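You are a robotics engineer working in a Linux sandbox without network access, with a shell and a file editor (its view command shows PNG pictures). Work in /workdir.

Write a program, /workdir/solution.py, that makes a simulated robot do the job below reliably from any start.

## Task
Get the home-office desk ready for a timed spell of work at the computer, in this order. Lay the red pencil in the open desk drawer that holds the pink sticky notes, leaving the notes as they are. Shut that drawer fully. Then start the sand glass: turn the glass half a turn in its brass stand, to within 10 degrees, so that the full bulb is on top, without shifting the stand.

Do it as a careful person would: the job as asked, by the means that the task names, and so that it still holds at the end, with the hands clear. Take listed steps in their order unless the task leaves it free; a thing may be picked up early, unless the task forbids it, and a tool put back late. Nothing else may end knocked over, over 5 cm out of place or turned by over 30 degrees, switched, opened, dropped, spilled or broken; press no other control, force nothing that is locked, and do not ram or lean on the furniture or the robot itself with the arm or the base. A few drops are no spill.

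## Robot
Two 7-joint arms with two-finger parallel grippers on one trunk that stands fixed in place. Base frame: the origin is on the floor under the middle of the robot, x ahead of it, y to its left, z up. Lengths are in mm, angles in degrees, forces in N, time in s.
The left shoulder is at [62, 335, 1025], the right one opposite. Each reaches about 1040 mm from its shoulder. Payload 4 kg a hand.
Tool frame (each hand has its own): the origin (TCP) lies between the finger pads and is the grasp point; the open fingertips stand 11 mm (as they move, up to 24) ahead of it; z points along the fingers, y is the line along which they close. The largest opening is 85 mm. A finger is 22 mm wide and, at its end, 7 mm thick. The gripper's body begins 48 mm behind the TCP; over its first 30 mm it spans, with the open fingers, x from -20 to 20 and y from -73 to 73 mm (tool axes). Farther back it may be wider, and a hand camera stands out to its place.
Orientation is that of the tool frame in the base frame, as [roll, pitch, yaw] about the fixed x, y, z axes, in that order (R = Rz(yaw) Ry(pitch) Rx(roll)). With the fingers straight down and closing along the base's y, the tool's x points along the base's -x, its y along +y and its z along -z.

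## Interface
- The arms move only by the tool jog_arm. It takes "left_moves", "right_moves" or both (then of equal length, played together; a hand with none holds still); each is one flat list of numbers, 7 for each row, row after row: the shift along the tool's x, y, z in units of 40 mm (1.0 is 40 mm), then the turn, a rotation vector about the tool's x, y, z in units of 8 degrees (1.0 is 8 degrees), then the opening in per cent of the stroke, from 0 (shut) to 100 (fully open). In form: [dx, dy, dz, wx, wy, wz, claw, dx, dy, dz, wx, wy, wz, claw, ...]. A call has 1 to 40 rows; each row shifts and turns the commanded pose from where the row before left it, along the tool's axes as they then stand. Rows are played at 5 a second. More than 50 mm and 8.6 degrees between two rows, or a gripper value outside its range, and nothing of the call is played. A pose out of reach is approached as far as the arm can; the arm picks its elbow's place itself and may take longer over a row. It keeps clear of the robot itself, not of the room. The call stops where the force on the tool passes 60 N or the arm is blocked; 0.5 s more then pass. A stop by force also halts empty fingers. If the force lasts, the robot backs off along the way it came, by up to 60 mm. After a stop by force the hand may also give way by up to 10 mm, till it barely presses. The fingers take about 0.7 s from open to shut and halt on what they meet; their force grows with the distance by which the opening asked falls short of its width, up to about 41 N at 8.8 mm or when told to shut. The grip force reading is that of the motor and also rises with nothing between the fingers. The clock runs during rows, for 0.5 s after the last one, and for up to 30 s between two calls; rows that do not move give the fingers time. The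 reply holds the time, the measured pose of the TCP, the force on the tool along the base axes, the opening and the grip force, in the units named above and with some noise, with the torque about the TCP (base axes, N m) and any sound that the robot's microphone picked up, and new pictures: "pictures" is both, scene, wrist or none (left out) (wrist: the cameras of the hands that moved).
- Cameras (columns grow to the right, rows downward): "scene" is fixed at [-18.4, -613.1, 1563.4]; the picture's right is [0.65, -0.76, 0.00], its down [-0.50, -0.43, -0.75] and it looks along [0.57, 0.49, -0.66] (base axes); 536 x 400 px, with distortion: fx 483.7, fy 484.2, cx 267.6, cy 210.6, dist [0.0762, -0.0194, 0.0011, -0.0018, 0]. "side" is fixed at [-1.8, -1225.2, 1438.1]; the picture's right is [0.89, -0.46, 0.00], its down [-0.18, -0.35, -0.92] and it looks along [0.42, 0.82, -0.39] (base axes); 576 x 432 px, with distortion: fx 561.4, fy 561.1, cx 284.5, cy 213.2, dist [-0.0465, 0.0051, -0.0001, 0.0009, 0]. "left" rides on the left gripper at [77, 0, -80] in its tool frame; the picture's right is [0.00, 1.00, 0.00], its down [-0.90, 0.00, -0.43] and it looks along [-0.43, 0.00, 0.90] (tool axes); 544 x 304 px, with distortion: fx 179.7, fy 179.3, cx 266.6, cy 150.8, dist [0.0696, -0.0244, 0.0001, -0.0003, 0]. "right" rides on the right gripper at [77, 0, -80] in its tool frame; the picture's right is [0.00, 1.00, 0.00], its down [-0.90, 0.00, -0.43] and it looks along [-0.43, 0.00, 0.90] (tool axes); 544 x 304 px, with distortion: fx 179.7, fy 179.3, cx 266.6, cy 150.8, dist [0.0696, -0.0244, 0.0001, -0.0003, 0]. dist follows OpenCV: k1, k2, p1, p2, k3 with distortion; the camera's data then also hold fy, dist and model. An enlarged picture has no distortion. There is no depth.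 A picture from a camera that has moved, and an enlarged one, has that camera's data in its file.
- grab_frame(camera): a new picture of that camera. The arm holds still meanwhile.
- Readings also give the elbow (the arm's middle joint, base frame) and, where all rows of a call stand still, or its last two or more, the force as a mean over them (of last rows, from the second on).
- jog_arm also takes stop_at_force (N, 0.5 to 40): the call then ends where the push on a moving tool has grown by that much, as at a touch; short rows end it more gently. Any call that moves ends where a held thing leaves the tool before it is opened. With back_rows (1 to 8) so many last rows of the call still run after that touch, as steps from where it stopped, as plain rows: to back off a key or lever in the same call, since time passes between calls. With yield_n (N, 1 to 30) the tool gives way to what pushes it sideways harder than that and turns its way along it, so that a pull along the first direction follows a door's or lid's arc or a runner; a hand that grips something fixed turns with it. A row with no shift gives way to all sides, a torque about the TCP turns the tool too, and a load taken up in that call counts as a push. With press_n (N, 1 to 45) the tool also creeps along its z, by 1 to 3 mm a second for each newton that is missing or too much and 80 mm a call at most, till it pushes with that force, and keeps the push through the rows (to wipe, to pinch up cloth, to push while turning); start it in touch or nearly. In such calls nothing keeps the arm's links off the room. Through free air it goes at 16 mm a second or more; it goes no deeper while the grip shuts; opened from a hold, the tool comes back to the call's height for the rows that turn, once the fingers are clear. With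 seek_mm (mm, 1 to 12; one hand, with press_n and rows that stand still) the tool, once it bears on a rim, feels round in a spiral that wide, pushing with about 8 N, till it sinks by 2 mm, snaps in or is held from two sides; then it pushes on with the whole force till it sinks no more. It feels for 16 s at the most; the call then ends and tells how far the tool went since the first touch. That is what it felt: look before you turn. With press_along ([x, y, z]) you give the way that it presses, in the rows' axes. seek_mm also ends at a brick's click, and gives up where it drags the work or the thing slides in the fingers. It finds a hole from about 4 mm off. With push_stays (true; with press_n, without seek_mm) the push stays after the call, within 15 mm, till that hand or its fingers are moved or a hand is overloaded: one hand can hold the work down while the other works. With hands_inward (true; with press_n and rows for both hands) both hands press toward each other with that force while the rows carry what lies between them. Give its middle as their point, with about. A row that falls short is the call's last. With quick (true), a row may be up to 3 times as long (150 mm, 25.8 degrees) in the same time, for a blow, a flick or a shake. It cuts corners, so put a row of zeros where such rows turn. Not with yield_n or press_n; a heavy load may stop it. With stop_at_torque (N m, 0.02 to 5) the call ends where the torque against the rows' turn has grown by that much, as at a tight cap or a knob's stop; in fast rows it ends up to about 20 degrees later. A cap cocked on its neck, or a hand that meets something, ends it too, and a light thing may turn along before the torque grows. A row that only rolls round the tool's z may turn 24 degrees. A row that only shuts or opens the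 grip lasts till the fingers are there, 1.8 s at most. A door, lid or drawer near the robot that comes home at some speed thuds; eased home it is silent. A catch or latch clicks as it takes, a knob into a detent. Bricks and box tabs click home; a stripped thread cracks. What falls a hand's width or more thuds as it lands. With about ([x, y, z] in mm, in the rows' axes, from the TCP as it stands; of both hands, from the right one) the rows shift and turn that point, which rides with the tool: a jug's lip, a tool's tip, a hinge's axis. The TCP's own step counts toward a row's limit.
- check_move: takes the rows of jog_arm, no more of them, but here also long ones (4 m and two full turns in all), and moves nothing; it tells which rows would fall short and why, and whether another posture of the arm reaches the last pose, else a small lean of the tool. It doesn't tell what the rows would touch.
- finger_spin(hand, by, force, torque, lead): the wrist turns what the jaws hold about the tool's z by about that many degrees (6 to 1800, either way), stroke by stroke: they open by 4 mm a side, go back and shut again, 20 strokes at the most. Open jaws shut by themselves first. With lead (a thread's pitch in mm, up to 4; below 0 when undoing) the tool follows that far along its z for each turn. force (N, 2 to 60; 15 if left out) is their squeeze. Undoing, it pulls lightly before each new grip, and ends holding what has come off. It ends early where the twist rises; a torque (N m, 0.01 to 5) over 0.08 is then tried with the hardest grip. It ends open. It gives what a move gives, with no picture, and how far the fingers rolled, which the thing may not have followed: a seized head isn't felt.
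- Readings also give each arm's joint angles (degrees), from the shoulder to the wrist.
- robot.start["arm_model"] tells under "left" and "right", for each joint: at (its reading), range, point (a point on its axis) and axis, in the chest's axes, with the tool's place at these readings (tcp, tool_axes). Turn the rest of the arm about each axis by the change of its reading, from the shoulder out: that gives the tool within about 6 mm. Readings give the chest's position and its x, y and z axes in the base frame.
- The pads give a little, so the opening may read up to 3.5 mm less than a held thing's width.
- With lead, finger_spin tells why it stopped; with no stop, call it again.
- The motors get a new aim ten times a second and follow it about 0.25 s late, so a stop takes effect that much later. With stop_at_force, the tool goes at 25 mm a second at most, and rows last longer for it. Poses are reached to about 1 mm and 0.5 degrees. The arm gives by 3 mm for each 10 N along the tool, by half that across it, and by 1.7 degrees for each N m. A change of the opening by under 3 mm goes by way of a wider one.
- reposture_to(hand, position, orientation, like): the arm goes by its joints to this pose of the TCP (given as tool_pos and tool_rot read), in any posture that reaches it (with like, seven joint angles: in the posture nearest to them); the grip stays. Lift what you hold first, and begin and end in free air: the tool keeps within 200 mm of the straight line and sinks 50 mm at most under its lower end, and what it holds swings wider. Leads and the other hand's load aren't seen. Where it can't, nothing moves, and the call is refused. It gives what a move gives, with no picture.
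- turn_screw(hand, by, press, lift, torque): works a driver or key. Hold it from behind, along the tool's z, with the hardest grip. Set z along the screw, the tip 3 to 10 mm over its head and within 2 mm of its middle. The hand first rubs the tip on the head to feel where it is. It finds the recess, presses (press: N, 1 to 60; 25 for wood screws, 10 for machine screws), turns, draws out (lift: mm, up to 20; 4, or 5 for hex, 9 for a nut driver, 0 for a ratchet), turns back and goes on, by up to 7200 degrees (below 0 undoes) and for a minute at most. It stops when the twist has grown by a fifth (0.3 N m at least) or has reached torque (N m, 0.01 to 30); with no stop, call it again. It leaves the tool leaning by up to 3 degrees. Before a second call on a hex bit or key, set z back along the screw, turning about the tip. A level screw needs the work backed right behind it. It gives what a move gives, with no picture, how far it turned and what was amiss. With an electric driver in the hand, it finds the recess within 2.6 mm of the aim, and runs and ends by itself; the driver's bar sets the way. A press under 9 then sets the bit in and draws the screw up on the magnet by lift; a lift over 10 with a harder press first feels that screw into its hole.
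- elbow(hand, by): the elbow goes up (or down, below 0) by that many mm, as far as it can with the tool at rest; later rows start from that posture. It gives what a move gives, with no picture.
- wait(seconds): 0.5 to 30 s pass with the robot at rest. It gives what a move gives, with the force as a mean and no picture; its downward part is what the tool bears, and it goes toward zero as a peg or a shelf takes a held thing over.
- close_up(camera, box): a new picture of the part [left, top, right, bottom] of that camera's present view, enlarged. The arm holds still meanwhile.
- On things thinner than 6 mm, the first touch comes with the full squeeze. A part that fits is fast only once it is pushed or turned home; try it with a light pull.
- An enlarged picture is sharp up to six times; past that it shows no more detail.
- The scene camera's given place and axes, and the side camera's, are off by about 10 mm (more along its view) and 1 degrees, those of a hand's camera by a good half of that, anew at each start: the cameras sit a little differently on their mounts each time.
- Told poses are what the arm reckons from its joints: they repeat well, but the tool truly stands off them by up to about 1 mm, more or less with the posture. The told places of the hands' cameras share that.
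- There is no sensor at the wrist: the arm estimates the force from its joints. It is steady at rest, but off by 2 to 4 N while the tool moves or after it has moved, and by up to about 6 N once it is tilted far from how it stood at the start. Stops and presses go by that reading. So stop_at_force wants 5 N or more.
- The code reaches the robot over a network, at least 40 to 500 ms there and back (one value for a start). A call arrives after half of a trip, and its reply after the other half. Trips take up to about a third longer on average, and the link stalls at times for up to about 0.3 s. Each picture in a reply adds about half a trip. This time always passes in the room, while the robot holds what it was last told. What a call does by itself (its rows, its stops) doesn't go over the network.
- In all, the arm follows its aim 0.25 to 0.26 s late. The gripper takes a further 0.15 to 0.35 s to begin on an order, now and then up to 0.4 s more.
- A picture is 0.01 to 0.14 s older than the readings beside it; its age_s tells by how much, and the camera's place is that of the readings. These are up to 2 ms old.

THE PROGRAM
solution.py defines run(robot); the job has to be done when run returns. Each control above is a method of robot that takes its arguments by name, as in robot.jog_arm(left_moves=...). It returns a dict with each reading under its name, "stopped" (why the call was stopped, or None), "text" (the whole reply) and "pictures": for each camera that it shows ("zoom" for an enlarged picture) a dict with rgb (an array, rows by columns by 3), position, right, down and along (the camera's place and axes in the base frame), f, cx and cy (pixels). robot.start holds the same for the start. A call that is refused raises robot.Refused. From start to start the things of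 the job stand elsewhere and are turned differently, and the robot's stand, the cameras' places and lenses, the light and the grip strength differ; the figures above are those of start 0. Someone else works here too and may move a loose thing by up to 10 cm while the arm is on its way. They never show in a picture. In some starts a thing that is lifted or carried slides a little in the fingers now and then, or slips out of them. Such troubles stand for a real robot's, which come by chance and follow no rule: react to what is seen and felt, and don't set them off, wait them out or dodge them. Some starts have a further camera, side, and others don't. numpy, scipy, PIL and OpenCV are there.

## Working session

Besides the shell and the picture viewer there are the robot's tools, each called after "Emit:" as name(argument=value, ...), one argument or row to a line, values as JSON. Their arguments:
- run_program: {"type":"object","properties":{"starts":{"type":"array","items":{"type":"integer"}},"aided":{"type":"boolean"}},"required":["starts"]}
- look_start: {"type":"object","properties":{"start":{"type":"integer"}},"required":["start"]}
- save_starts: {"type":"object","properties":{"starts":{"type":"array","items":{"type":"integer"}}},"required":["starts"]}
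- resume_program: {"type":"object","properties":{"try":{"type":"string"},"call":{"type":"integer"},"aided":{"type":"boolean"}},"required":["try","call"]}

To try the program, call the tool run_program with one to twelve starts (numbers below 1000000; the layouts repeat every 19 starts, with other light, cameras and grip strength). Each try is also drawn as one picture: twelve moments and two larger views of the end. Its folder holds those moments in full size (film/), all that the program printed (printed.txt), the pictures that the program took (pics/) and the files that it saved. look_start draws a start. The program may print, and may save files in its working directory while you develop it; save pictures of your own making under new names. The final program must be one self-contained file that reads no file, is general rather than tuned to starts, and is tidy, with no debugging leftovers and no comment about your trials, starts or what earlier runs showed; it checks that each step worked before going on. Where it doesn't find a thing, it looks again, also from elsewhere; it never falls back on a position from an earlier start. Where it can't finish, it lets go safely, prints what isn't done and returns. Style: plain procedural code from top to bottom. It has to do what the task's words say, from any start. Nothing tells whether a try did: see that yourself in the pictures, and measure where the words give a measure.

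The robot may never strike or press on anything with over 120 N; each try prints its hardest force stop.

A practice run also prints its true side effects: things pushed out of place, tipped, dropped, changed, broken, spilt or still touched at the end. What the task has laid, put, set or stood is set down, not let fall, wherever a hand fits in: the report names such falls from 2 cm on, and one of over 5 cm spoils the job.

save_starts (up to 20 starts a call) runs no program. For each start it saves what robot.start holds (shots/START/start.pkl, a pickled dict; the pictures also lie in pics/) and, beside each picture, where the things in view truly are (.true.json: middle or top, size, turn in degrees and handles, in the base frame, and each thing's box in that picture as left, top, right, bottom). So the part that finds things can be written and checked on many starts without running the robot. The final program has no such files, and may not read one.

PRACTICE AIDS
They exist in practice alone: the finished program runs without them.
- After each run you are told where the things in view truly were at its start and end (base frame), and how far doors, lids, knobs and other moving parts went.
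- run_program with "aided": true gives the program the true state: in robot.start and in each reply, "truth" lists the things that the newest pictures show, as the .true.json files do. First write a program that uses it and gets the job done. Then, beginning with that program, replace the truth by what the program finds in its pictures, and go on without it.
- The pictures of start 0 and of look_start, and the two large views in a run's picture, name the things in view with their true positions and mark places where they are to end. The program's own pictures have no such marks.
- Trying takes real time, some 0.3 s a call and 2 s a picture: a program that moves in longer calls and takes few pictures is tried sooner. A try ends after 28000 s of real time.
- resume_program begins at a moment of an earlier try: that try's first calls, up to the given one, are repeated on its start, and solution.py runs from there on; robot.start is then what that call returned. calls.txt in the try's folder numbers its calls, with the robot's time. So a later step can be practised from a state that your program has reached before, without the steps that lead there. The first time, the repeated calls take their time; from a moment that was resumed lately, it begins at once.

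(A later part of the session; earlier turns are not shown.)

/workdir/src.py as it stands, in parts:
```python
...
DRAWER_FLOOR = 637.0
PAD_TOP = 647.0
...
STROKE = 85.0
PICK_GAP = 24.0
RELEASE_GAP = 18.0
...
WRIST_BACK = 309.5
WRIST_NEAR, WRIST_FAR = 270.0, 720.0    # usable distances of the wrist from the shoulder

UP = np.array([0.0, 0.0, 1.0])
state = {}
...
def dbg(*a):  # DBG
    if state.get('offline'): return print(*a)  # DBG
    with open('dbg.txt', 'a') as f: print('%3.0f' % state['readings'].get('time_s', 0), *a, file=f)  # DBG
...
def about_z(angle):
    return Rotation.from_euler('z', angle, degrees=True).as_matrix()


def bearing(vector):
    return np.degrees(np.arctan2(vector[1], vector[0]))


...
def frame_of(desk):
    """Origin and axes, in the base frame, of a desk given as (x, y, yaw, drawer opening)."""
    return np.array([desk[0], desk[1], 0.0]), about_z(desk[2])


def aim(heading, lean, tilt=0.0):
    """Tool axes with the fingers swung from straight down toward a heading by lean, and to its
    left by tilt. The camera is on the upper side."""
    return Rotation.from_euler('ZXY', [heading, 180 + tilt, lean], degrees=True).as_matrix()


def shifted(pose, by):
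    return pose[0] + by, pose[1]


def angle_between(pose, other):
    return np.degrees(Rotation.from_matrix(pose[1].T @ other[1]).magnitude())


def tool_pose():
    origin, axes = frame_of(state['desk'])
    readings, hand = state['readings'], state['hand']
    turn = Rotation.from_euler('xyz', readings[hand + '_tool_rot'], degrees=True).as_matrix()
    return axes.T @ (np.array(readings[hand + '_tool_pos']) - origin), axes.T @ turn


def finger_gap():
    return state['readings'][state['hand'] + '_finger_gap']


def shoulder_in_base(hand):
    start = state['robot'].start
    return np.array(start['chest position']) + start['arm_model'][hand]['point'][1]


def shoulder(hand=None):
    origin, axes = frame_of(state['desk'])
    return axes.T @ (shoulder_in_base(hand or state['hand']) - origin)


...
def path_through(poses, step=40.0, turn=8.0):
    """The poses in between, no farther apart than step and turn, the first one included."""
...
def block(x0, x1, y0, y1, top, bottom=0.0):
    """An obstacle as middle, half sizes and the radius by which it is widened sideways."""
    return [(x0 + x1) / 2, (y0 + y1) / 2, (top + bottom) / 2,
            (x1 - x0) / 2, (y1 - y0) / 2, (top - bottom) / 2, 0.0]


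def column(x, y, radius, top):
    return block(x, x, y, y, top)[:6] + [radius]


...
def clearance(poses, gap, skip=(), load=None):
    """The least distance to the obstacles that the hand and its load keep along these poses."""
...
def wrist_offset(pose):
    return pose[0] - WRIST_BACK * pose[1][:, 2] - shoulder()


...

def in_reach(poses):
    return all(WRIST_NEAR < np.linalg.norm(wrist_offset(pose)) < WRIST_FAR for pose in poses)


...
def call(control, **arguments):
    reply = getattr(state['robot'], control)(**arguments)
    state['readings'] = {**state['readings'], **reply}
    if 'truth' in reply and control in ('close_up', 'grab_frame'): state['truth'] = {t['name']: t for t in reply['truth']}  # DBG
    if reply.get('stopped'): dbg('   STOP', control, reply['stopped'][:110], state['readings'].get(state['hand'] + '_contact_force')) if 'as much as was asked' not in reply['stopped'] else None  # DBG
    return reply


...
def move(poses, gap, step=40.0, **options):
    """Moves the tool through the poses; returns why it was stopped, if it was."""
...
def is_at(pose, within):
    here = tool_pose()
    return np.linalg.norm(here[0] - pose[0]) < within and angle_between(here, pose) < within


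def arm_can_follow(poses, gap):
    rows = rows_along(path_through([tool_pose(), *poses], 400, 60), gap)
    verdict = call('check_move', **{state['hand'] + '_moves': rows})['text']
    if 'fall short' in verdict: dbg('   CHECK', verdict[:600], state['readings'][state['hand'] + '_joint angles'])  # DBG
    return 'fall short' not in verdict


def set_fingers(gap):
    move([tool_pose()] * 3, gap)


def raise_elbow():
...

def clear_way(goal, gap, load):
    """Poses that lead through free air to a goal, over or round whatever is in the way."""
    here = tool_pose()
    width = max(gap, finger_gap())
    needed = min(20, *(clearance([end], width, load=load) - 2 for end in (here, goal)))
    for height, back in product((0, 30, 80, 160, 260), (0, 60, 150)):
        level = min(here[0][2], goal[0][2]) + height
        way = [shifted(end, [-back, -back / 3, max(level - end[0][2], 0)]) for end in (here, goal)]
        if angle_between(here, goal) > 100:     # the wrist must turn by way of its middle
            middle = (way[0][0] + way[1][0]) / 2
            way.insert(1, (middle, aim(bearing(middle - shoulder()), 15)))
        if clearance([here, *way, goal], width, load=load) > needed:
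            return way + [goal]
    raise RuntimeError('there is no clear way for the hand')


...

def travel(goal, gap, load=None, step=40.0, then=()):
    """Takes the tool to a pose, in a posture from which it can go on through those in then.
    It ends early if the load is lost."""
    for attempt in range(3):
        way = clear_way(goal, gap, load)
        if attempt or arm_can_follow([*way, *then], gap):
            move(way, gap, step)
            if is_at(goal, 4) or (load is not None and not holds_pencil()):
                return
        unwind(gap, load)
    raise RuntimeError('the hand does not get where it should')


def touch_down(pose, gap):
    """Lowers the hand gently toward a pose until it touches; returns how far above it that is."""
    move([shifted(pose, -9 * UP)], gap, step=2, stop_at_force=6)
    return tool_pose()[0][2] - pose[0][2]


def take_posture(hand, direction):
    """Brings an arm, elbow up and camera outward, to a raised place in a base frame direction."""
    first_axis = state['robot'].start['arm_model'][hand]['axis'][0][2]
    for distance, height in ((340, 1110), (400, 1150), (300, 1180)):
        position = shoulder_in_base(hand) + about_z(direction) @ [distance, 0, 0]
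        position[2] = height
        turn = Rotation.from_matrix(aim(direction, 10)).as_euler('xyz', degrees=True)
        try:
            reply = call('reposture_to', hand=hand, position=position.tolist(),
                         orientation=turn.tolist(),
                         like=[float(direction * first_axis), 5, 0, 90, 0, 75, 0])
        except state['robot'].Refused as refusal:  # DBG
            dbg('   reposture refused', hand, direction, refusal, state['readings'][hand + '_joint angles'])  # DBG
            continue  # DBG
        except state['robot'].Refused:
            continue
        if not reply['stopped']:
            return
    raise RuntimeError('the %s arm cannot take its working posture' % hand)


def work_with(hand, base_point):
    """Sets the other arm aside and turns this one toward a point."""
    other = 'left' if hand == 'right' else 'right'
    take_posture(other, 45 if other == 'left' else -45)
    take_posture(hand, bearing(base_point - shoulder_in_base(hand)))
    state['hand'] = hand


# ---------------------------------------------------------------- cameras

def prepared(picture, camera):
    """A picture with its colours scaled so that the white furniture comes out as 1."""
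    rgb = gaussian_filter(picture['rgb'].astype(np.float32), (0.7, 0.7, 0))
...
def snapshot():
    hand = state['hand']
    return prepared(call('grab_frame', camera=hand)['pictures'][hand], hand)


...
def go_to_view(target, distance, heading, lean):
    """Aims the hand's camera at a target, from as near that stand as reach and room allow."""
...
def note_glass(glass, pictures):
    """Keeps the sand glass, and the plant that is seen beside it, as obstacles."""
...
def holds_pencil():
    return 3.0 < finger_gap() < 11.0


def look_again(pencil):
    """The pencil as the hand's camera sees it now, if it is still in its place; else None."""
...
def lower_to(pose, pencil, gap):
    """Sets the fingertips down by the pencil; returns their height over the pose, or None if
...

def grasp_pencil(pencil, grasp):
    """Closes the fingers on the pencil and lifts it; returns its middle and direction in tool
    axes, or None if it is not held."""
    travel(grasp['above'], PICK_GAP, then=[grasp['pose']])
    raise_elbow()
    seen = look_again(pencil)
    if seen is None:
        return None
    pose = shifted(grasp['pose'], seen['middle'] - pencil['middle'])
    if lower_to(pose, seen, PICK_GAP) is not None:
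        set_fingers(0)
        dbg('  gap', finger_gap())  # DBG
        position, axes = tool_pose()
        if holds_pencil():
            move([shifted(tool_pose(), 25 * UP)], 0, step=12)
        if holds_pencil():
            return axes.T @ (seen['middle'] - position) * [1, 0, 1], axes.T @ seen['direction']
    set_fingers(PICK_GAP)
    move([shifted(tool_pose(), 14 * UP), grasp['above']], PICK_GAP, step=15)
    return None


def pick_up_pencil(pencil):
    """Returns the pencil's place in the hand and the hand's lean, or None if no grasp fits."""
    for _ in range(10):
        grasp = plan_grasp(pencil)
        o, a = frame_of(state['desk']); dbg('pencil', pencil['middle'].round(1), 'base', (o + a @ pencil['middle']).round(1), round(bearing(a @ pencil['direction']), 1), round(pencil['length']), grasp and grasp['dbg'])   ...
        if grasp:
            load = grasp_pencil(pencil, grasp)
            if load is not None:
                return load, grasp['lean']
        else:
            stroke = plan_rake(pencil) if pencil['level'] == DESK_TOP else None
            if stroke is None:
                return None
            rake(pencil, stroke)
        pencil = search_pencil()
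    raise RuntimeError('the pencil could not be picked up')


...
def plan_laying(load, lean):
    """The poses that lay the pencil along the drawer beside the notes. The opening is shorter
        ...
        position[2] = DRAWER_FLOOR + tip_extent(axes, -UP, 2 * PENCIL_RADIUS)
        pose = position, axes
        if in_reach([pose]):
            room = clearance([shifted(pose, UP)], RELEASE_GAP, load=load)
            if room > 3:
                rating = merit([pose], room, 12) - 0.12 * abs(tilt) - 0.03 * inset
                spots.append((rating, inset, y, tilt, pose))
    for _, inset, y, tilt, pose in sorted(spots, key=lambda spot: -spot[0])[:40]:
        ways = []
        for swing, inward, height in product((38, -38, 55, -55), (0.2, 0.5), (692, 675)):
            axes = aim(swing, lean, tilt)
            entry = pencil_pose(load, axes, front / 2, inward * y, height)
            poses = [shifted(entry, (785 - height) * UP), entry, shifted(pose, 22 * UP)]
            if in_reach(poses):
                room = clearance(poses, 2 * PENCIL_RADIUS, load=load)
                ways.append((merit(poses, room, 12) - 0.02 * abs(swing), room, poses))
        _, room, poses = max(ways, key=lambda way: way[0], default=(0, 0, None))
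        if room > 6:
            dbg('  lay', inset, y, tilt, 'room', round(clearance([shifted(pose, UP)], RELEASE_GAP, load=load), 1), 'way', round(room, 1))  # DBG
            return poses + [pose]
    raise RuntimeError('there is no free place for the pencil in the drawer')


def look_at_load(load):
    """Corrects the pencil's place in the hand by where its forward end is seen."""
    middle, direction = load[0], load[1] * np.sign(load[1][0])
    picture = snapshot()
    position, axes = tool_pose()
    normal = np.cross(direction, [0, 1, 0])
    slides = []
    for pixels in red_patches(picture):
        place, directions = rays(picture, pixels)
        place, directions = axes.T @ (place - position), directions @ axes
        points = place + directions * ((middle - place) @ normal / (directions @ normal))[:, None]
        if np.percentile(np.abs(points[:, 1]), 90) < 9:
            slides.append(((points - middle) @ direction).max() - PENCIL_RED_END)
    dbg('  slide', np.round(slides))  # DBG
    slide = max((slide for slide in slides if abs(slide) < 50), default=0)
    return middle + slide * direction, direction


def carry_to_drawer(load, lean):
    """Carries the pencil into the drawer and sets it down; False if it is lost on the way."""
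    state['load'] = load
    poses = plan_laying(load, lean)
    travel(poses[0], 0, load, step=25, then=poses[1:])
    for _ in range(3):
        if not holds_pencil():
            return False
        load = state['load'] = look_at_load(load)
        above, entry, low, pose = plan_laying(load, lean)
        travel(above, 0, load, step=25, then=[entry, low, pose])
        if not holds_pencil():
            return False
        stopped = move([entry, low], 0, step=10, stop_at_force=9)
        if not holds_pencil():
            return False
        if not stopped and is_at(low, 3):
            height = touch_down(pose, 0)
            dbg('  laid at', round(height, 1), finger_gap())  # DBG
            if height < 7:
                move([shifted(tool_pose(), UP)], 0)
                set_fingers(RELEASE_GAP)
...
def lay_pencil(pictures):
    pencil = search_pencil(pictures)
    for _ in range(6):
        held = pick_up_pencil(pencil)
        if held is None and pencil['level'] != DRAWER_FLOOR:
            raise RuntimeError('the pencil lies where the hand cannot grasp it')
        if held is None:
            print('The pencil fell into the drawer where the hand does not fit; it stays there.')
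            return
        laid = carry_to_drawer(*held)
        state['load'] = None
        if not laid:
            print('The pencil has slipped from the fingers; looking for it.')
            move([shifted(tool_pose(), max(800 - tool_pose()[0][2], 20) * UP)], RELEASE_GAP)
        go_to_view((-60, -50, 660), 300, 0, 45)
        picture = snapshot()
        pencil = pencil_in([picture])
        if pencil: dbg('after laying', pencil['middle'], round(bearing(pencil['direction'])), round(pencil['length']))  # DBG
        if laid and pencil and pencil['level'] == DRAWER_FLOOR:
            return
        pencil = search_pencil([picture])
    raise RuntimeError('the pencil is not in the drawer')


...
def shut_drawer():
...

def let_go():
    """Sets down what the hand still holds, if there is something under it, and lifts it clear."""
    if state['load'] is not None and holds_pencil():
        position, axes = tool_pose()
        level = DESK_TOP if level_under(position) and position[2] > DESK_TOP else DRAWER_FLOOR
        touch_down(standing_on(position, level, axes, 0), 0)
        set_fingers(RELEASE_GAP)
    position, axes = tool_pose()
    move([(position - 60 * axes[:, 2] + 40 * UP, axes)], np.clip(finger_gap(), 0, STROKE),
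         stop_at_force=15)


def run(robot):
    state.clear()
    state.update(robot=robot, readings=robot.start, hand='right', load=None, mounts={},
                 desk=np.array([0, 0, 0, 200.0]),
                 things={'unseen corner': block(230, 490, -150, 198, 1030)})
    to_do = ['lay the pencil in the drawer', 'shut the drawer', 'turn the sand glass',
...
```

```bash
cd /workdir && grep -h -E "UNWIND|CHECK|refused" -r runs --include=dbg.txt | cut -c1-210 | tail -20; cat > exp4.py <<'EOF'


def run(robot):
    state.clear()
    state.update(robot=robot, readings=robot.start, hand='right', load=None, mounts={}, offline=True,
                 desk=np.array([533.7, -346.4, 0.1, 197.7]), things={})
    J = lambda: print('   joints', state['readings']['right_joint angles'], tool_pose()[0].round())
    J()
    direction = bearing(-shoulder())
    try:
        take_posture('right', direction)
    except RuntimeError as e:
        print(e)
    place = shoulder() + about_z(direction) @ [540, 0, 109]
    goal = (place, aim(direction, 60))
    move([goal], 0); J()
    raise_elbow(); J()
    o, a = frame_of(state['desk'])
    turn = Rotation.from_matrix(a @ goal[1]).as_euler('xyz', degrees=True)
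    try:
        r = call('reposture_to', hand='right', position=(o + a @ place).tolist(), orientation=turn.tolist(), like=[float(direction), 0, 0, 120, 0, 0, 0])
        print(r['text'][:300]); J()
    except robot.Refused as e:
        print('refused', e)
    try:
        take_posture('right', direction); J()
    except RuntimeError as e:
        print(e)
    print(finger_gap())
EOF
cat src.py exp4.py > solution.py
```

```text
136    CHECK left hand would fall short: row 2 (row 2: the arm would meet the robot's body; short by 46.0 mm and 21.0 degrees; another posture of the arm reaches the last pose)
136    UNWIND [74.4, 40.4, 34.1, 117.9, -89.4, 21.0, 29.7]
 83    CHECK left hand would fall short: row 2 (row 2: the arm would meet the robot's body; short by 31.0 mm and 10.0 degrees; another posture of the arm reaches the last pose)
 83    UNWIND [83.2, 47.9, 51.9, 110.7, -74.6, 34.7, 14.2]
 87    CHECK left hand would fall short: row 2 (row 2: the arm would meet the robot's body; short by 27.0 mm and 11.0 degrees; another posture of the arm reaches the last pose)
 87    UNWIND [82.0, 44.3, 45.4, 113.0, -70.8, 28.0, 9.6]
```

Emit:
resume_program(
  try="020_start37996",
  call=42,
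)

```text
start 37996: the program ran to its end; ended at 88 s after 9 calls; force stops 0; side effects: pencil is still touched; pencil does not stay where it was left; picture: runs/023_start37996/film.png
truly, at the start (base frame, mm): pencil middle [700.0, -427.0, 754.0], turned 10.0 degrees; left desk drawer floor top [505.0, -347.0, 637.0], turned -90.0 degrees; left desk drawer middle [505.0, -347.0, 656.0], slid to 200.0 (shut 0.0, open 320.0); sand glass frame middle [873.0, -273.0, 895.0], turned to 0.0 degrees (shut 0.0, open 180.0); ctrl key middle [624.0, -552.0, 761.0], slid to -0.0 (shut 0.0, open 2.0)
truly, at the end (base frame, mm): pencil middle [617.0, -349.0, 1113.0], turned -2.0 degrees; left desk drawer floor top [505.0, -347.0, 637.0], turned -90.0 degrees; left desk drawer middle [505.0, -347.0, 656.0], slid to 200.0 (shut 0.0, open 320.0); sand glass frame middle [873.0, -273.0, 895.0], turned to 0.0 degrees (shut 0.0, open 180.0); dishwasher power button middle [412.0, 506.0, 837.0], slid to -0.0 (shut 0.0, open 2.0); dishwasher start button middle [412.0, 446.0, 837.0], slid to -0.0 (shut 0.0, open 2.0); potted succulent middle [805.0, -353.0, 810.0], turned -90.0 degrees; dishwasher sign middle [416.0, 616.0, 738.0], turned -90.0 degrees; sign slider middle [411.0, 654.0, 738.0], slid to -0.0 (shut 0.0, open 76.0); ctrl key middle [624.0, -552.0, 761.0], slid to -0.0 (shut 0.0, open 2.0); computer screen middle [912.0, -618.0, 1015.0], turned to -0.0 degrees (shut 0.0, open 18.0); shift key middle [644.0, -562.0, 761.0], slid to -0.0 (shut 0.0, open 2.0); caps key middle [665.0, -557.0, 761.0], slid to -0.0 (shut 0.0, open 2.0); tab key middle [685.0, -555.0, 761.0], slid to -0.0 (shut 0.0, open 2.0); one key middle [706.0, -550.0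, 761.0], slid to -0.0 (shut 0.0, open 2.0); alt key middle [624.0, -577.0, 761.0], slid to -0.0 (shut 0.0, open 2.0)
truly, parts that move: left desk drawer slides from 0 (shut) to 320 (open) mm: 200 at the start, 200 to 200 on the way, 200 at the end; sand glass frame turns from 0 (shut) to 180 (open) degrees: 0 at the start, 0 to 0 on the way, 0 at the end; ctrl key slides from 0 (shut) to 2 (open) mm: -0 at the start, -0 to -0 on the way, -0 at the end; esc key slides from 0 (shut) to 2 (open) mm: -0 at the start, -0 to -0 on the way, -0 at the end; one key slides from 0 (shut) to 2 (open) mm: -0 at the start, -0 to -0 on the way, -0 at the end; tab key slides from 0 (shut) to 2 (open) mm: -0 at the start, -0 to -0 on the way, -0 at the end; two key slides from 0 (shut) to 2 (open) mm: -0 at the start, -0 to -0 on the way, -0 at the end; function one key slides from 0 (shut) to 2 (open) mm: -0 at the start, -0 to -0 on the way, -0 at the end
   joints [75.6, 32.2, 121.6, 100.5, 145.6, -89.6, -136.1] [-130.    8. 1108.]
   reposture refused right -2.3481358233241005 it found no way there; nothing moved [75.6, 32.2, 121.6, 100.5, 145.6, -89.6, -136.1]
   reposture refused right -2.3481358233241005 it found no way there; nothing moved [75.6, 32.2, 121.6, 100.5, 145.6, -89.6, -136.1]
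   reposture refused right -2.3481358233241005 it found no way there; nothing moved [75.6, 32.2, 121.6, 100.5, 145.6, -89.6, -136.1]
the right arm cannot take its working posture
   joints [79.1, 23.8, 106.9, 120.5, 88.6, -33.7, -96.7] [  71.   -3. 1134.]
   joints [94.7, 6.1, 105.2, 120.5, 95.2, -10.0, -96.1] [  71.   -3. 1134.]
time_s: 87.4
left_tool_pos: [303.8, 574.5, 1109.7]
left_tool_rot: [-179.8, -10.0, 44.8]
left_contact_force: [2.4, 1.2, 2.1]
left_torque: [-0.08, 0.29, 0.07]
left_finger_gap: 85.2
left_grip_force: 0.1
left_joint angles: [-51.5, -2.8, -5.9, 98.3, -0.3, 74.4, 0.8]
left_elbow: [43.0, 316.9, 1445.0]
righ
   joints [25.2, -0.1, 27.6, 119.9, 39.0, -0.1, -38.9] [  72.   -3. 1135.]
   reposture refused right -2.3481358233241005 it found no way there; nothing moved [25.2, -0.1, 27.6, 119.9, 39.0, -0.1, -38.9]
   reposture refused right -2.3481358233241005 it found no way there; nothing moved [25.2, -0.1, 27.6, 119.9, 39.0, -0.1, -38.9]
   reposture refused right -2.3481358233241005 it found no way there; nothing moved [25.2, -0.1, 27.6, 119.9, 39.0, -0.1, -38.9]
the right arm cannot take its working posture
6.8
```

```bash
cd /workdir && cat > exp4.py <<'EOF'


def run(robot):
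    state.clear()
    state.update(robot=robot, readings=robot.start, hand='right', load=None, mounts={}, offline=True,
                 desk=np.array([533.7, -346.4, 0.1, 197.7]), things={})
    J = lambda: print('   joints', state['readings']['right_joint angles'], tool_pose()[0].round())
    J()
    direction = bearing(-shoulder())
    o, a = frame_of(state['desk'])
    def rep(d, h, lean, like):
        place = shoulder() + about_z(direction) @ [d, 0, h]
        turn = Rotation.from_matrix(a @ aim(direction, lean)).as_euler('xyz', degrees=True)
        try:
            kw = {'like': like} if like else {}
            r = call('reposture_to', hand='right', position=(o + a @ place).tolist(), orientation=turn.tolist(), **kw)
            print('ok', d, h, lean, like, r['stopped']); J()
        except robot.Refused as e:
            print('refused', d, h, lean, like, e)
    def go(d, h, lean):
        move([(shoulder() + about_z(direction) @ [d, 0, h], aim(direction, lean))], 0); print('jog', d, h, lean); J()
    D = float(direction)
    raise_elbow(); J()
    rep(340, 85, 10, [D, 5, 0, 90, 0, 75, 0])
    go(500, 85, 40); raise_elbow(); J()
    rep(500, 85, 40, [D, 5, 0, 110, 0, 25, 0])
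    rep(470, 85, 30, [D, 5, 0, 105, 0, 40, 0])
    rep(420, 85, 10, [D, 5, 0, 90, 0, 75, 0])
    rep(340, 85, 10, [D, 5, 0, 90, 0, 75, 0])
    go(340, 85, 10)
    rep(340, 85, 10, [D, 5, 0, 90, 0, 75, 0])
    rep(500, 85, 40, [D, 5, 0, 110, 0, 25, 0])
    rep(340, 85, 10, [D, 5, 0, 90, 0, 75, 0])
    print(finger_gap())
EOF
cat src.py exp4.py > solution.py
```

```text
(no output)
```

Emit:
resume_program(
  try="020_start37996",
  call=42,
)

```text
start 37996: the program ran to its end; ended at 85 s after 12 calls; force stops 0; side effects: pencil is still touched; picture: runs/024_start37996/film.png
truly, at the start (base frame, mm): pencil middle [700.0, -427.0, 754.0], turned 10.0 degrees; left desk drawer floor top [505.0, -347.0, 637.0], turned -90.0 degrees; left desk drawer middle [505.0, -347.0, 656.0], slid to 200.0 (shut 0.0, open 320.0); sand glass frame middle [873.0, -273.0, 895.0], turned to 0.0 degrees (shut 0.0, open 180.0); ctrl key middle [624.0, -552.0, 761.0], slid to -0.0 (shut 0.0, open 2.0)
truly, at the end (base frame, mm): pencil middle [399.0, -341.0, 1088.0], turned -2.0 degrees; left desk drawer floor top [505.0, -347.0, 637.0], turned -90.0 degrees; left desk drawer middle [505.0, -347.0, 656.0], slid to 200.0 (shut 0.0, open 320.0); sand glass frame middle [873.0, -273.0, 895.0], turned to 0.0 degrees (shut 0.0, open 180.0); dishwasher power button middle [412.0, 506.0, 837.0], slid to -0.0 (shut 0.0, open 2.0); dishwasher start button middle [412.0, 446.0, 837.0], slid to -0.0 (shut 0.0, open 2.0); dishwasher sign middle [416.0, 616.0, 738.0], turned -90.0 degrees; sign slider middle [411.0, 654.0, 738.0], slid to -0.0 (shut 0.0, open 76.0)
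truly, parts that move: left desk drawer slides from 0 (shut) to 320 (open) mm: 200 at the start, 200 to 200 on the way, 200 at the end; sand glass frame turns from 0 (shut) to 180 (open) degrees: 0 at the start, 0 to 0 on the way, 0 at the end; ctrl key slides from 0 (shut) to 2 (open) mm: -0 at the start, -0 to -0 on the way, -0 at the end; esc key slides from 0 (shut) to 2 (open) mm: -0 at the start, -0 to -0 on the way, -0 at the end; one key slides from 0 (shut) to 2 (open) mm: -0 at the start, -0 to -0 on the way, -0 at the end; tab key slides from 0 (shut) to 2 (open) mm: -0 at the start, -0 to -0 on the way, -0 at the end; two key slides from 0 (shut) to 2 (open) mm: -0 at the start, -0 to -0 on the way, -0 at the end; function one key slides from 0 (shut) to 2 (open) mm: -0 at the start, -0 to -0 on the way, -0 at the end
   joints [75.6, 32.2, 121.6, 100.5, 145.6, -89.6, -136.1] [-130.    8. 1108.]
   joints [103.2, 12.5, 122.4, 100.5, 166.2, -76.6, -161.6] [-130.    7. 1109.]
refused 340 85 10 [-2.3481358233241005, 5, 0, 90, 0, 75, 0] it found no way there; nothing moved
jog 500 85 40
   joints [81.2, 16.7, 103.3, 108.6, 139.6, -41.2, -142.2] [  31.   -1. 1110.]
   joints [88.7, 7.4, 100.7, 108.7, 158.8, -34.4, -159.1] [  31.   -1. 1110.]
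refused 500 85 40 [-2.3481358233241005, 5, 0, 110, 0, 25, 0] it found no way there; nothing moved
refused 470 85 30 [-2.3481358233241005, 5, 0, 105, 0, 40, 0] it found no way there; nothing moved
refused 420 85 10 [-2.3481358233241005, 5, 0, 90, 0, 75, 0] it found no way there; nothing moved
refused 340 85 10 [-2.3481358233241005, 5, 0, 90, 0, 75, 0] it found no way there; nothing moved
jog 340 85 10
   joints [90.2, 19.0, 118.2, 100.1, 158.7, -80.1, -152.2] [-129.    6. 1110.]
refused 340 85 10 [-2.3481358233241005, 5, 0, 90, 0, 75, 0] it found no way there; nothing moved
refused 500 85 40 [-2.3481358233241005, 5, 0, 110, 0, 25, 0] it found no way there; nothing moved
refused 340 85 10 [-2.3481358233241005, 5, 0, 90, 0, 75, 0] it found no way there; nothing moved
6.8
```

```bash
cd /workdir && cat > t18.py <<'EOF'
import pickle, types, numpy as np
import src as S
from src import *
st = pickle.load(open('shots/0/start.pkl','rb')) if __import__('os').path.exists('shots/0/start.pkl') else pickle.load(open(sorted(__import__('glob').glob('shots/*/start.pkl'))[0],'rb'))
state.update(robot=types.SimpleNamespace(start=st), readings={'right_tool_pos': [756.4, -438.7, 800.4], 'right_tool_rot': [-179.8, -15.0, 13.3], 'right_finger_gap': 6.8}, hand='right', offline=True, desk=np.array([533.7, -346.4, 0.1, 197.7]), things={}, mounts={})
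note_glass([333.8, 71.3, 0, 0], [])
state['things']['plant'] = column(268, -6, 42, 870)
state['things']['notes 0'] = block(-132, -56, -42, 34, PAD_TOP)
state['things']['notes 1'] = block(-62, 34, 32, 128, PAD_TOP)
here = tool_pose()
load = (here[1].T @ (np.array([219.2, -93.9, 778]) - here[0]) * [1,0,1], here[1].T @ (about_z(13.3) @ [1,0,0]))
poses = plan_laying(load, 15)
way = clear_way(poses[0], 0, load)
print('here', here[0], np.linalg.norm(wrist_offset(here)).round())
for p in way + poses[1:]: print(p[0], np.linalg.norm(wrist_offset(p)).round(), angle_between(here, p).round())
EOF
python3 t18.py
```

```text
  lay 102 -79 -14 room 11.6 way 11.9
here [222.54 -92.69 800.4 ] 632.0
[ 162.54 -112.69  800.4 ] 578.0 0.0
[-145.41  -29.36  806.73] 231.0 28.0
[-85.41  -9.36 806.73] 287.0 28.0
[-85.41  -9.36 713.73] 278.0 28.0
[-64.17 -73.58 686.92] 330.0 19.0
[-64.17 -73.58 664.92] 333.0 19.0
```

```bash
cd /workdir && python3 - <<'EOF'
s=open('src.py').read()

# 1. detours that are in reach come first
old=s[s.index("    for height, back in product((0, 30, 80, 160, 260), (0, 60, 150)):"):s.index("def travel(")]
new='''    ways = []
    for height, back in product((0, 30, 80, 160, 260), (0, 60, 150)):
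        level = min(here[0][2], goal[0][2]) + height
        way = [shifted(end, [-back, -back / 3, max(level - end[0][2], 0)]) for end in (here, goal)]
        if angle_between(here, goal) > 100:     # the wrist must turn by way of its middle
            middle = (way[0][0] + way[1][0]) / 2
            way.insert(1, (middle, aim(bearing(middle - shoulder()), 15)))
        ways.append(way)
    for way in sorted(ways, key=lambda way: not in_reach(path_through(way, 80, 16), 20)):
        if clearance([here, *way, goal], width, load=load) > needed:
            return way + [goal]
    raise RuntimeError('there is no clear way for the hand')


def change_posture(hand, direction, distance, height, lean):
    """Brings an arm by its joints, elbow up and camera outward, to a place given from its
    shoulder in a base frame direction; returns whether it got there."""
    first_axis = state['robot'].start['arm_model'][hand]['axis'][0][2]
    position = shoulder_in_base(hand) + about_z(direction) @ [distance, 0, height]
    turn = Rotation.from_matrix(aim(direction, lean)).as_euler('xyz', degrees=True)
    try:
        reply = call('reposture_to', hand=hand, position=position.tolist(),
                     orientation=turn.tolist(),
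                     like=[float(direction * first_axis), 5, 0, 90, 0, 75, 0])
    except state['robot'].Refused as refusal:  # DBG
        dbg('   reposture refused', hand, round(direction), lean, refusal, state['readings'][hand + '_joint angles'])  # DBG
        return False  # DBG
    except state['robot'].Refused:
        return False
    return not reply['stopped']


def wrist_is_flipped():
    return abs(state['readings'][state['hand'] + '_joint angles'][4]) > 100


def unwind(gap, load):
    """Draws the hand back and gives the arm its working posture again. A flipped wrist can
    only change back where it is nearly straight."""
    direction = bearing(-shoulder())
    dbg('   UNWIND', state['readings'][state['hand'] + '_joint angles'])  # DBG
    for distance, height, lean in (WORKING_STAND, STRAIGHT_STAND, WORKING_STAND):
        place = shoulder() + about_z(direction) @ [distance, 0, height]
        move(clear_way((place, aim(direction, lean)), gap, load), gap)
        raise_elbow()
        changed = change_posture(state['hand'], direction + state['desk'][2],
                                 distance, height, lean)
        dbg('     ->', lean, changed, state['readings'][state['hand'] + '_joint angles'])  # DBG
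        if changed and (distance, height, lean) == WORKING_STAND:
            return


'''
s=s.replace(old,new)

old=s[s.index("def take_posture("):s.index("# ---------------------------------------------------------------- cameras")]
new='''def work_with(hand, base_point):
    """Sets the other arm aside and turns this one toward a point."""
    other = 'left' if hand == 'right' else 'right'
    for arm, direction in ((other, 45 if other == 'left' else -45),
                           (hand, bearing(base_point - shoulder_in_base(hand)))):
        if not any(change_posture(arm, direction, *stand)
                   for stand in (WORKING_STAND, (400, 125, 10), (300, 155, 10))):
            raise RuntimeError('the %s arm cannot take its working posture' % arm)
    state['hand'] = hand


'''
s=s.replace(old,new)

old='''WRIST_NEAR, WRIST_FAR = 270.0, 720.0    # usable distances of the wrist from the shoulder
'''
s=s.replace(old,old+'''WORKING_STAND = (340, 85, 10)           # the TCP's reach and height from the shoulder, and its lean
STRAIGHT_STAND = (520, 80, 54)          # the same, with the hand nearly in line with the forearm
''')

old='''def in_reach(poses):
    return all(WRIST_NEAR < np.linalg.norm(wrist_offset(pose)) < WRIST_FAR for pose in poses)
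'''
assert old in s
s=s.replace(old,'''def in_reach(poses, slack=0):
    return all(WRIST_NEAR - slack < np.linalg.norm(wrist_offset(pose)) < WRIST_FAR + slack / 2
               for pose in poses)
''')

old='''    travel(grasp['above'], PICK_GAP, then=[grasp['pose']])
    raise_elbow()
'''
assert old in s
s=s.replace(old,'''    travel(grasp['above'], PICK_GAP, then=[grasp['pose']])
    if wrist_is_flipped():
        unwind(PICK_GAP, None)
        travel(grasp['above'], PICK_GAP, then=[grasp['pose']])
    raise_elbow()
''')
open('src.py','w').write(s)
EOF
grep -n "state\['load'\]\|take_posture" src.py; python3 t18.py
```

```text
1101:    state['load'] = load
1107:        load = state['load'] = look_at_load(load)
1121:                state['load'] = None
1140:        state['load'] = None
1317:    if state['load'] is not None and holds_pencil():
  lay 102 -79 -14 room 11.6 way 11.9
here [222.54 -92.69 800.4 ] 632.0
[ 162.54 -112.69  880.4 ] 594.0 0.0
[-145.41  -29.36  880.4 ] 264.0 28.0
[-85.41  -9.36 806.73] 287.0 28.0
[-85.41  -9.36 713.73] 278.0 28.0
[-64.17 -73.58 686.92] 330.0 19.0
[-64.17 -73.58 664.92] 333.0 19.0
```

```bash
cd /workdir && python3 - <<'EOF'
s=open('src.py').read()
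old=s[s.index("    for height, back in product((0, 30, 80, 160, 260), (0, 60, 150)):"):s.index("        if angle_between(here, goal) > 100:")]
s=s.replace(old,'''    for height, *backs in product((0, 30, 80, 160, 260), (0, 60, 150), (0, 60, 150)):
        level = min(here[0][2], goal[0][2]) + height
        way = [shifted(end, [-back, -back / 3, max(level - end[0][2], 0)])
               for end, back in zip((here, goal), backs)]
''')
old='''        position, axes = tool_pose()
        if holds_pencil():
            move([shifted(tool_pose(), 25 * UP)], 0, step=12)
'''
assert old in s
s=s.replace(old,'''        position, axes = state['picked_at'] = tool_pose()
        if holds_pencil():
            move([shifted(tool_pose(), 25 * UP)], 0, step=12)
''')
old=s[s.index("def let_go():"):s.index("def run(robot):")]
s=s.replace(old,'''def let_go():
    """Puts the pencil back where it lay if it is still held, and lifts the hand clear."""
    if state['load'] is not None and holds_pencil():
        above = shifted(state['picked_at'], 25 * UP)
        try:
            way = clear_way(above, 0, state['load'])
        except RuntimeError:
            way = [shifted(tool_pose(), 100 * UP), shifted(above, 100 * UP), above]
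        move(way, 0, step=20, stop_at_force=15)
        move([shifted(state['picked_at'], UP)], 0, step=3, stop_at_force=6)
        set_fingers(RELEASE_GAP)
    position, axes = tool_pose()
    move([(position - 60 * axes[:, 2] + 40 * UP, axes)], np.clip(finger_gap(), 0, STROKE),
         stop_at_force=15)


''')
open('src.py','w').write(s)
EOF
time python3 t18.py
cat > exp4.py <<'EOF'


def run(robot):
    state.clear()
    state.update(robot=robot, readings=robot.start, hand='right', load=None, mounts={}, offline=True,
                 desk=np.array([533.7, -346.4, 0.1, 197.7]), things={})
    note_glass([333.8, 71.3, 0, 0], [])
    state['things']['plant'] = column(268, -6, 42, 870)
    state['things']['notes 0'] = block(-132, -56, -42, 34, PAD_TOP)
    state['things']['notes 1'] = block(-62, 34, 32, 128, PAD_TOP)
    here = tool_pose()
    state['picked_at'] = shifted(here, -25 * UP)
    load = (here[1].T @ (np.array([219.2, -93.9, 778]) - here[0]) * [1,0,1], here[1].T @ (about_z(13.3) @ [1,0,0]))
    state['load'] = load
    unwind(0, load)
    poses = plan_laying(load, 15)
    travel(poses[0], 0, load, step=25, then=poses[1:])
    print(state['readings']['right_joint angles'], finger_gap())
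    let_go()
EOF
cat src.py exp4.py > solution.py
```

```text
  lay 102 -79 -14 room 11.6 way 11.9
here [222.54 -92.69 800.4 ] 632.0
[ 162.54 -112.69  800.4 ] 578.0 0.0
[-85.41  -9.36 806.73] 287.0 28.0
[-85.41  -9.36 806.73] 287.0 28.0
[-85.41  -9.36 713.73] 278.0 28.0
[-64.17 -73.58 686.92] 330.0 19.0
[-64.17 -73.58 664.92] 333.0 19.0
real	0m2.305s
user	0m2.218s
sys	0m0.141s
```

Emit:
resume_program(
  try="020_start37996",
  call=41,
)

```text
start 37996: the program ran to its end; ended at 116 s after 15 calls; force stops 0; side effects: none; picture: runs/025_start37996/film.png
truly, at the start (base frame, mm): pencil middle [700.0, -427.0, 754.0], turned 10.0 degrees; left desk drawer floor top [505.0, -347.0, 637.0], turned -90.0 degrees; left desk drawer middle [505.0, -347.0, 656.0], slid to 200.0 (shut 0.0, open 320.0); sand glass frame middle [873.0, -273.0, 895.0], turned to 0.0 degrees (shut 0.0, open 180.0); ctrl key middle [624.0, -552.0, 761.0], slid to -0.0 (shut 0.0, open 2.0)
truly, at the end (base frame, mm): pencil middle [752.0, -440.0, 754.0], turned 14.0 degrees; left desk drawer floor top [505.0, -347.0, 637.0], turned -90.0 degrees; left desk drawer middle [505.0, -347.0, 656.0], slid to 200.0 (shut 0.0, open 320.0); sand glass frame middle [873.0, -273.0, 895.0], turned to 0.0 degrees (shut 0.0, open 180.0); potted succulent middle [805.0, -353.0, 810.0], turned -90.0 degrees; one key middle [706.0, -550.0, 761.0], slid to -0.0 (shut 0.0, open 2.0); esc key middle [726.0, -555.0, 761.0], slid to -0.0 (shut 0.0, open 2.0); tab key middle [685.0, -555.0, 761.0], slid to -0.0 (shut 0.0, open 2.0); two key middle [706.0, -569.0, 761.0], slid to -0.0 (shut 0.0, open 2.0); function one key middle [726.0, -579.0, 761.0], slid to -0.0 (shut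 0.0, open 2.0); caps key middle [665.0, -557.0, 761.0], slid to -0.0 (shut 0.0, open 2.0); q key middle [685.0, -579.0, 761.0], slid to -0.0 (shut 0.0, open 2.0); three key middle [706.0, -589.0, 761.0], slid to -0.0 (shut 0.0, open 2.0); shift key middle [644.0, -562.0, 761.0], slid to -0.0 (shut 0.0, open 2.0); function two key middle [726.0, -599.0, 761.0], slid to -0.0 (shut 0.0, open 2.0); a key middle [665.0, -584.0, 761.0], slid to -0.0 (shut 0.0, open 2.0)
truly, parts that move: left desk drawer slides from 0 (shut) to 320 (open) mm: 200 at the start, 200 to 200 on the way, 200 at the end; sand glass frame turns from 0 (shut) to 180 (open) degrees: 0 at the start, 0 to 0 on the way, 0 at the end; ctrl key slides from 0 (shut) to 2 (open) mm: -0 at the start, -0 to -0 on the way, -0 at the end; esc key slides from 0 (shut) to 2 (open) mm: -0 at the start, -0 to -0 on the way, -0 at the end; one key slides from 0 (shut) to 2 (open) mm: -0 at the start, -0 to -0 on the way, -0 at the end; tab key slides from 0 (shut) to 2 (open) mm: -0 at the start, -0 to -0 on the way, -0 at the end; two key slides from 0 (shut) to 2 (open) mm: -0 at the start, -0 to -0 on the way, -0 at the end; function one key slides from 0 (shut) to 2 (open) mm: -0 at the start, -0 to -0 on the way, -0 at the end
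   UNWIND [-3.1, 58.4, 19.9, 61.4, 149.6, -51.5, -137.8]
   short by [-0.9  2.  -1.4] [-69.9, -4.3, -62.2, 97.6, 175.3, -74.4, -174.1]
   reposture refused right -2 10 it found no way there; nothing moved [-69.8, -4.1, -62.4, 97.5, 175.5, -74.3, -174.5]
     -> 10 False [-69.8, -4.1, -62.4, 97.5, 175.5, -74.3, -174.5]
   reposture refused right -2 54 it found no way there; nothing moved [-113.8, -5.4, -103.8, 118.5, 121.0, -10.9, -121.2]
     -> 54 False [-113.8, -5.4, -103.8, 118.5, 121.0, -10.9, -121.2]
   reposture refused right -2 10 it found no way there; nothing moved [-90.7, -9.8, -74.6, 96.8, 168.2, -76.5, -165.0]
     -> 10 False [-90.7, -9.8, -74.6, 96.8, 168.2, -76.5, -165.0]
  lay 102 -79 -14 room 11.6 way 11.9
[-160.3, -31.5, -142.4, 135.6, 80.9, -21.0, -34.1] 6.8
```

```bash
cd /workdir && python3 - <<'EOF'
s=open('src.py').read()

old=s[s.index("def unwind(gap, load):"):s.index("def touch_down(")]
s=s.replace(old,'''def unwind(gap):
    """Draws the empty hand back and gives the arm its working posture again. A flipped wrist
    can only change back where it is nearly straight."""
    hand, direction = state['hand'], bearing(-shoulder())
    dbg('   UNWIND', state['readings'][state['hand'] + '_joint angles'])  # DBG
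    for distance, height, lean in (WORKING_STAND, STRAIGHT_STAND):
        place = shoulder() + about_z(direction) @ [distance, 0, height]
        move(clear_way((place, aim(direction, lean)), gap), gap)
        if change_posture(hand, direction + state['desk'][2], distance, height, lean):
            change_posture(hand, direction + state['desk'][2], *WORKING_STAND)
            dbg('     ->', lean, state['readings'][state['hand'] + '_joint angles'])  # DBG
            return


def travel(goal, gap, then=()):
    """Takes the empty hand to a pose, in a posture from which it can go on through then."""
    for attempt in range(3):
        way = clear_way(goal, gap)
        if attempt or arm_can_follow([*way, *then], gap):
            move(way, gap)
            if is_at(goal, 4):
                return
        unwind(gap)
    raise RuntimeError('the hand does not get where it should')


''')
s=s.replace("def clear_way(goal, gap, load):","def clear_way(goal, gap, load=None):")

old=s[s.index("def grasp_pencil(pencil, grasp):"):s.index("def pick_up_pencil(")]
s=s.replace(old,'''def as_load(pencil, pose):
    """The middle and direction, in tool axes, of the pencil once it is gripped at a pose."""
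    position, axes = pose
    return axes.T @ (pencil['middle'] - position) * [1, 0, 1], axes.T @ pencil['direction']


def grasp_pencil(pencil, grasp):
    """Closes the fingers on the pencil and lifts it; returns it as a load, or None if it is not
    held. The arm first gets into a posture that serves all the way into the drawer."""
    onward = [grasp['pose'], grasp['above']]
    if pencil['level'] != DRAWER_FLOOR:
        onward += plan_laying(as_load(pencil, grasp['pose']), grasp['lean'])
    travel(grasp['above'], PICK_GAP, onward)
    dbg('  joints', state['readings'][state['hand'] + '_joint angles'])  # DBG
    if wrist_is_flipped():
        unwind(PICK_GAP)
        travel(grasp['above'], PICK_GAP)
    raise_elbow()
    seen = look_again(pencil)
    if seen is None:
        return None
    pose = shifted(grasp['pose'], seen['middle'] - pencil['middle'])
    if lower_to(pose, seen, PICK_GAP) is not None:
        set_fingers(0)
        dbg('  gap', finger_gap())  # DBG
        state['picked_at'] = tool_pose()
        if holds_pencil():
            move([shifted(tool_pose(), 25 * UP)], 0, step=12)
        if holds_pencil():
            return as_load(seen, state['picked_at'])
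    set_fingers(PICK_GAP)
    move([shifted(tool_pose(), 14 * UP), grasp['above']], PICK_GAP, step=15)
    return None


''')

old=s[s.index("def carry_to_drawer(load, lean):"):s.index("        stopped = move([entry, low], 0, step=10, stop_at_force=9)")]
s=s.replace(old,'''def carry(goal):
    """Carries the pencil through free air to a pose; False if it is lost on the way."""
    move(clear_way(goal, 0, state['load']), 0, step=25)
    if holds_pencil() and not is_at(goal, 4):
        raise RuntimeError('the hand does not get to the drawer')
    return holds_pencil()


def put_back():
    """Sets the pencil down again where it was picked up, if it is still held."""
    if state['load'] is not None and holds_pencil():
        above = shifted(state['picked_at'], 25 * UP)
        try:
            way = clear_way(above, 0, state['load'])
        except RuntimeError:
            way = [shifted(tool_pose(), 100 * UP), shifted(above, 100 * UP), above]
        move(way, 0, step=20, stop_at_force=15)
        move([shifted(state['picked_at'], UP)], 0, step=3, stop_at_force=6)
        set_fingers(RELEASE_GAP)
    state['load'] = None


def carry_to_drawer(lean):
    """Carries the pencil into the drawer and sets it down; False if it is lost on the way."""
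    if not carry(plan_laying(state['load'], lean)[0]):
        return False
    for _ in range(3):
        state['load'] = look_at_load(state['load'])
        above, entry, low, pose = plan_laying(state['load'], lean)
        if not carry(above):
            return False
        dbg('  joints', state['readings'][state['hand'] + '_joint angles'])  # DBG
''')
s=s.replace('''                set_fingers(RELEASE_GAP)
                state['load'] = None
                move([shifted(tool_pose(), 30 * UP)''','''                set_fingers(RELEASE_GAP)
                move([shifted(tool_pose(), 30 * UP)''')

old=s[s.index("        laid = carry_to_drawer(*held)"):s.index("        go_to_view((-60, -50, 660), 300, 0, 45)")]
s=s.replace(old,'''        state['load'], lean = held
        try:
            laid = carry_to_drawer(lean)
            state['load'] = None
            if not laid:
                print('The pencil has slipped from the fingers; looking for it.')
                move([shifted(tool_pose(), max(800 - tool_pose()[0][2], 20) * UP)], RELEASE_GAP)
        except RuntimeError as trouble:
            print('Putting the pencil back to begin anew: %s.' % trouble)
            laid = False
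            put_back()
            move([shifted(tool_pose(), 40 * UP)], RELEASE_GAP, step=15)
            unwind(RELEASE_GAP)
''')
old=s[s.index("def let_go():"):s.index("    position, axes = tool_pose()\n    move([(position - 60 * axes[:, 2]")]
s=s.replace(old,'''def let_go():
    """Puts back what the hand still holds and lifts it clear."""
    put_back()
''')
open('src.py','w').write(s)
EOF
grep -n "travel(" src.py; sed -n '/^def carry(goal)/,/^# ------.*step 2/p' src.py
```

```text
344:def travel(goal, gap, then=()):
467:    travel((position, axes), STROKE)
989:    travel(shifted(poses[0], 40 * UP), RAKE_GAP, then=poses)
1012:    travel(grasp['above'], PICK_GAP, onward)
1016:        travel(grasp['above'], PICK_GAP)
1220:            travel(shifted(start, 70 * UP), 0, then=[start, near, end])
1296:    travel(approach[0], 0, then=ahead)
def carry(goal):
    """Carries the pencil through free air to a pose; False if it is lost on the way."""
    move(clear_way(goal, 0, state['load']), 0, step=25)
    if holds_pencil() and not is_at(goal, 4):
        raise RuntimeError('the hand does not get to the drawer')
    return holds_pencil()


def put_back():
    """Sets the pencil down again where it was picked up, if it is still held."""
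    if state['load'] is not None and holds_pencil():
        above = shifted(state['picked_at'], 25 * UP)
        try:
            way = clear_way(above, 0, state['load'])
        except RuntimeError:
            way = [shifted(tool_pose(), 100 * UP), shifted(above, 100 * UP), above]
        move(way, 0, step=20, stop_at_force=15)
        move([shifted(state['picked_at'], UP)], 0, step=3, stop_at_force=6)
        set_fingers(RELEASE_GAP)
    state['load'] = None


def carry_to_drawer(lean):
    """Carries the pencil into the drawer and sets it down; False if it is lost on the way."""
    if not carry(plan_laying(state['load'], lean)[0]):
        return False
    for _ in range(3):
        state['load'] = look_at_load(state['load'])
        above, entry, low, pose = plan_laying(state['load'], lean)
        if not carry(above):
            return False
        dbg('  joints', state['readings'][state['hand'] + '_joint angles'])  # DBG
        stopped = move([entry, low], 0, step=10, stop_at_force=9)
        if not holds_pencil():
            return False
        if not stopped and is_at(low, 3):
            height = touch_down(pose, 0)
            dbg('  laid at', round(height, 1), finger_gap())  # DBG
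            if height < 7:
                move([shifted(tool_pose(), UP)], 0)
                set_fingers(RELEASE_GAP)
                move([shifted(tool_pose(), 30 * UP), shifted(pose, [-15, 0, 135])], RELEASE_GAP,
                     step=20)
                return True
            move([low], 0, step=10)
        move([entry, above] if tool_pose()[0][2] < entry[0][2] + 2 else [above], 0, step=10)
    raise RuntimeError('the pencil does not go into the drawer')


def lay_pencil(pictures):
    pencil = search_pencil(pictures)
    for _ in range(6):
        held = pick_up_pencil(pencil)
        if held is None and pencil['level'] != DRAWER_FLOOR:
            raise RuntimeError('the pencil lies where the hand cannot grasp it')
        if held is None:
            print('The pencil fell into the drawer where the hand does not fit; it stays there.')
            return
        state['load'], lean = held
        try:
            laid = carry_to_drawer(lean)
            state['load'] = None
            if not laid:
                print('The pencil has slipped from the fingers; looking for it.')
                move([shifted(tool_pose(), max(800 - tool_pose()[0][2], 20) * UP)], RELEASE_GAP)
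        except RuntimeError as trouble:
            print('Putting the pencil back to begin anew: %s.' % trouble)
            laid = False
            put_back()
            move([shifted(tool_pose(), 40 * UP)], RELEASE_GAP, step=15)
            unwind(RELEASE_GAP)
        go_to_view((-60, -50, 660), 300, 0, 45)
        picture = snapshot()
        pencil = pencil_in([picture])
        if pencil: dbg('after laying', pencil['middle'], round(bearing(pencil['direction'])), round(pencil['length']))  # DBG
        if laid and pencil and pencil['level'] == DRAWER_FLOOR:
            return
        pencil = search_pencil([picture])
    raise RuntimeError('the pencil is not in the drawer')


# ---------------------------------------------------------------- step 2: the drawer
```

```bash
cd /workdir && cat > exp4.py <<'EOF'


_carry = carry_to_drawer
_count = []
def carry_to_drawer(lean):
    _count.append(1)
    if len(_count) == 1:
        carry(plan_laying(state['load'], lean)[0])
        raise RuntimeError('forced')
    return _carry(lean)


def run(robot):
    state.clear()
    state.update(robot=robot, readings=robot.start, hand='right', load=None, mounts={'right': np.array([-3.84, -1.86, 6.58, 0.21, 0.01, 0.66])}, offline=True,
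                 desk=np.array([533.7, -346.4, 0.1, 197.7]), things={})
    note_glass([333.8, 71.3, 0, 0], [])
    state['things']['plant'] = column(268, -6, 42, 870)
    state['things']['notes 0'] = block(-132, -56, -42, 34, PAD_TOP)
    state['things']['notes 1'] = block(-62, 34, 32, 128, PAD_TOP)
    print(state['readings']['right_joint angles'])
    lay_pencil([snapshot()])
    shut_drawer()
EOF
cat src.py exp4.py > solution.py
```

```text
(no output)
```

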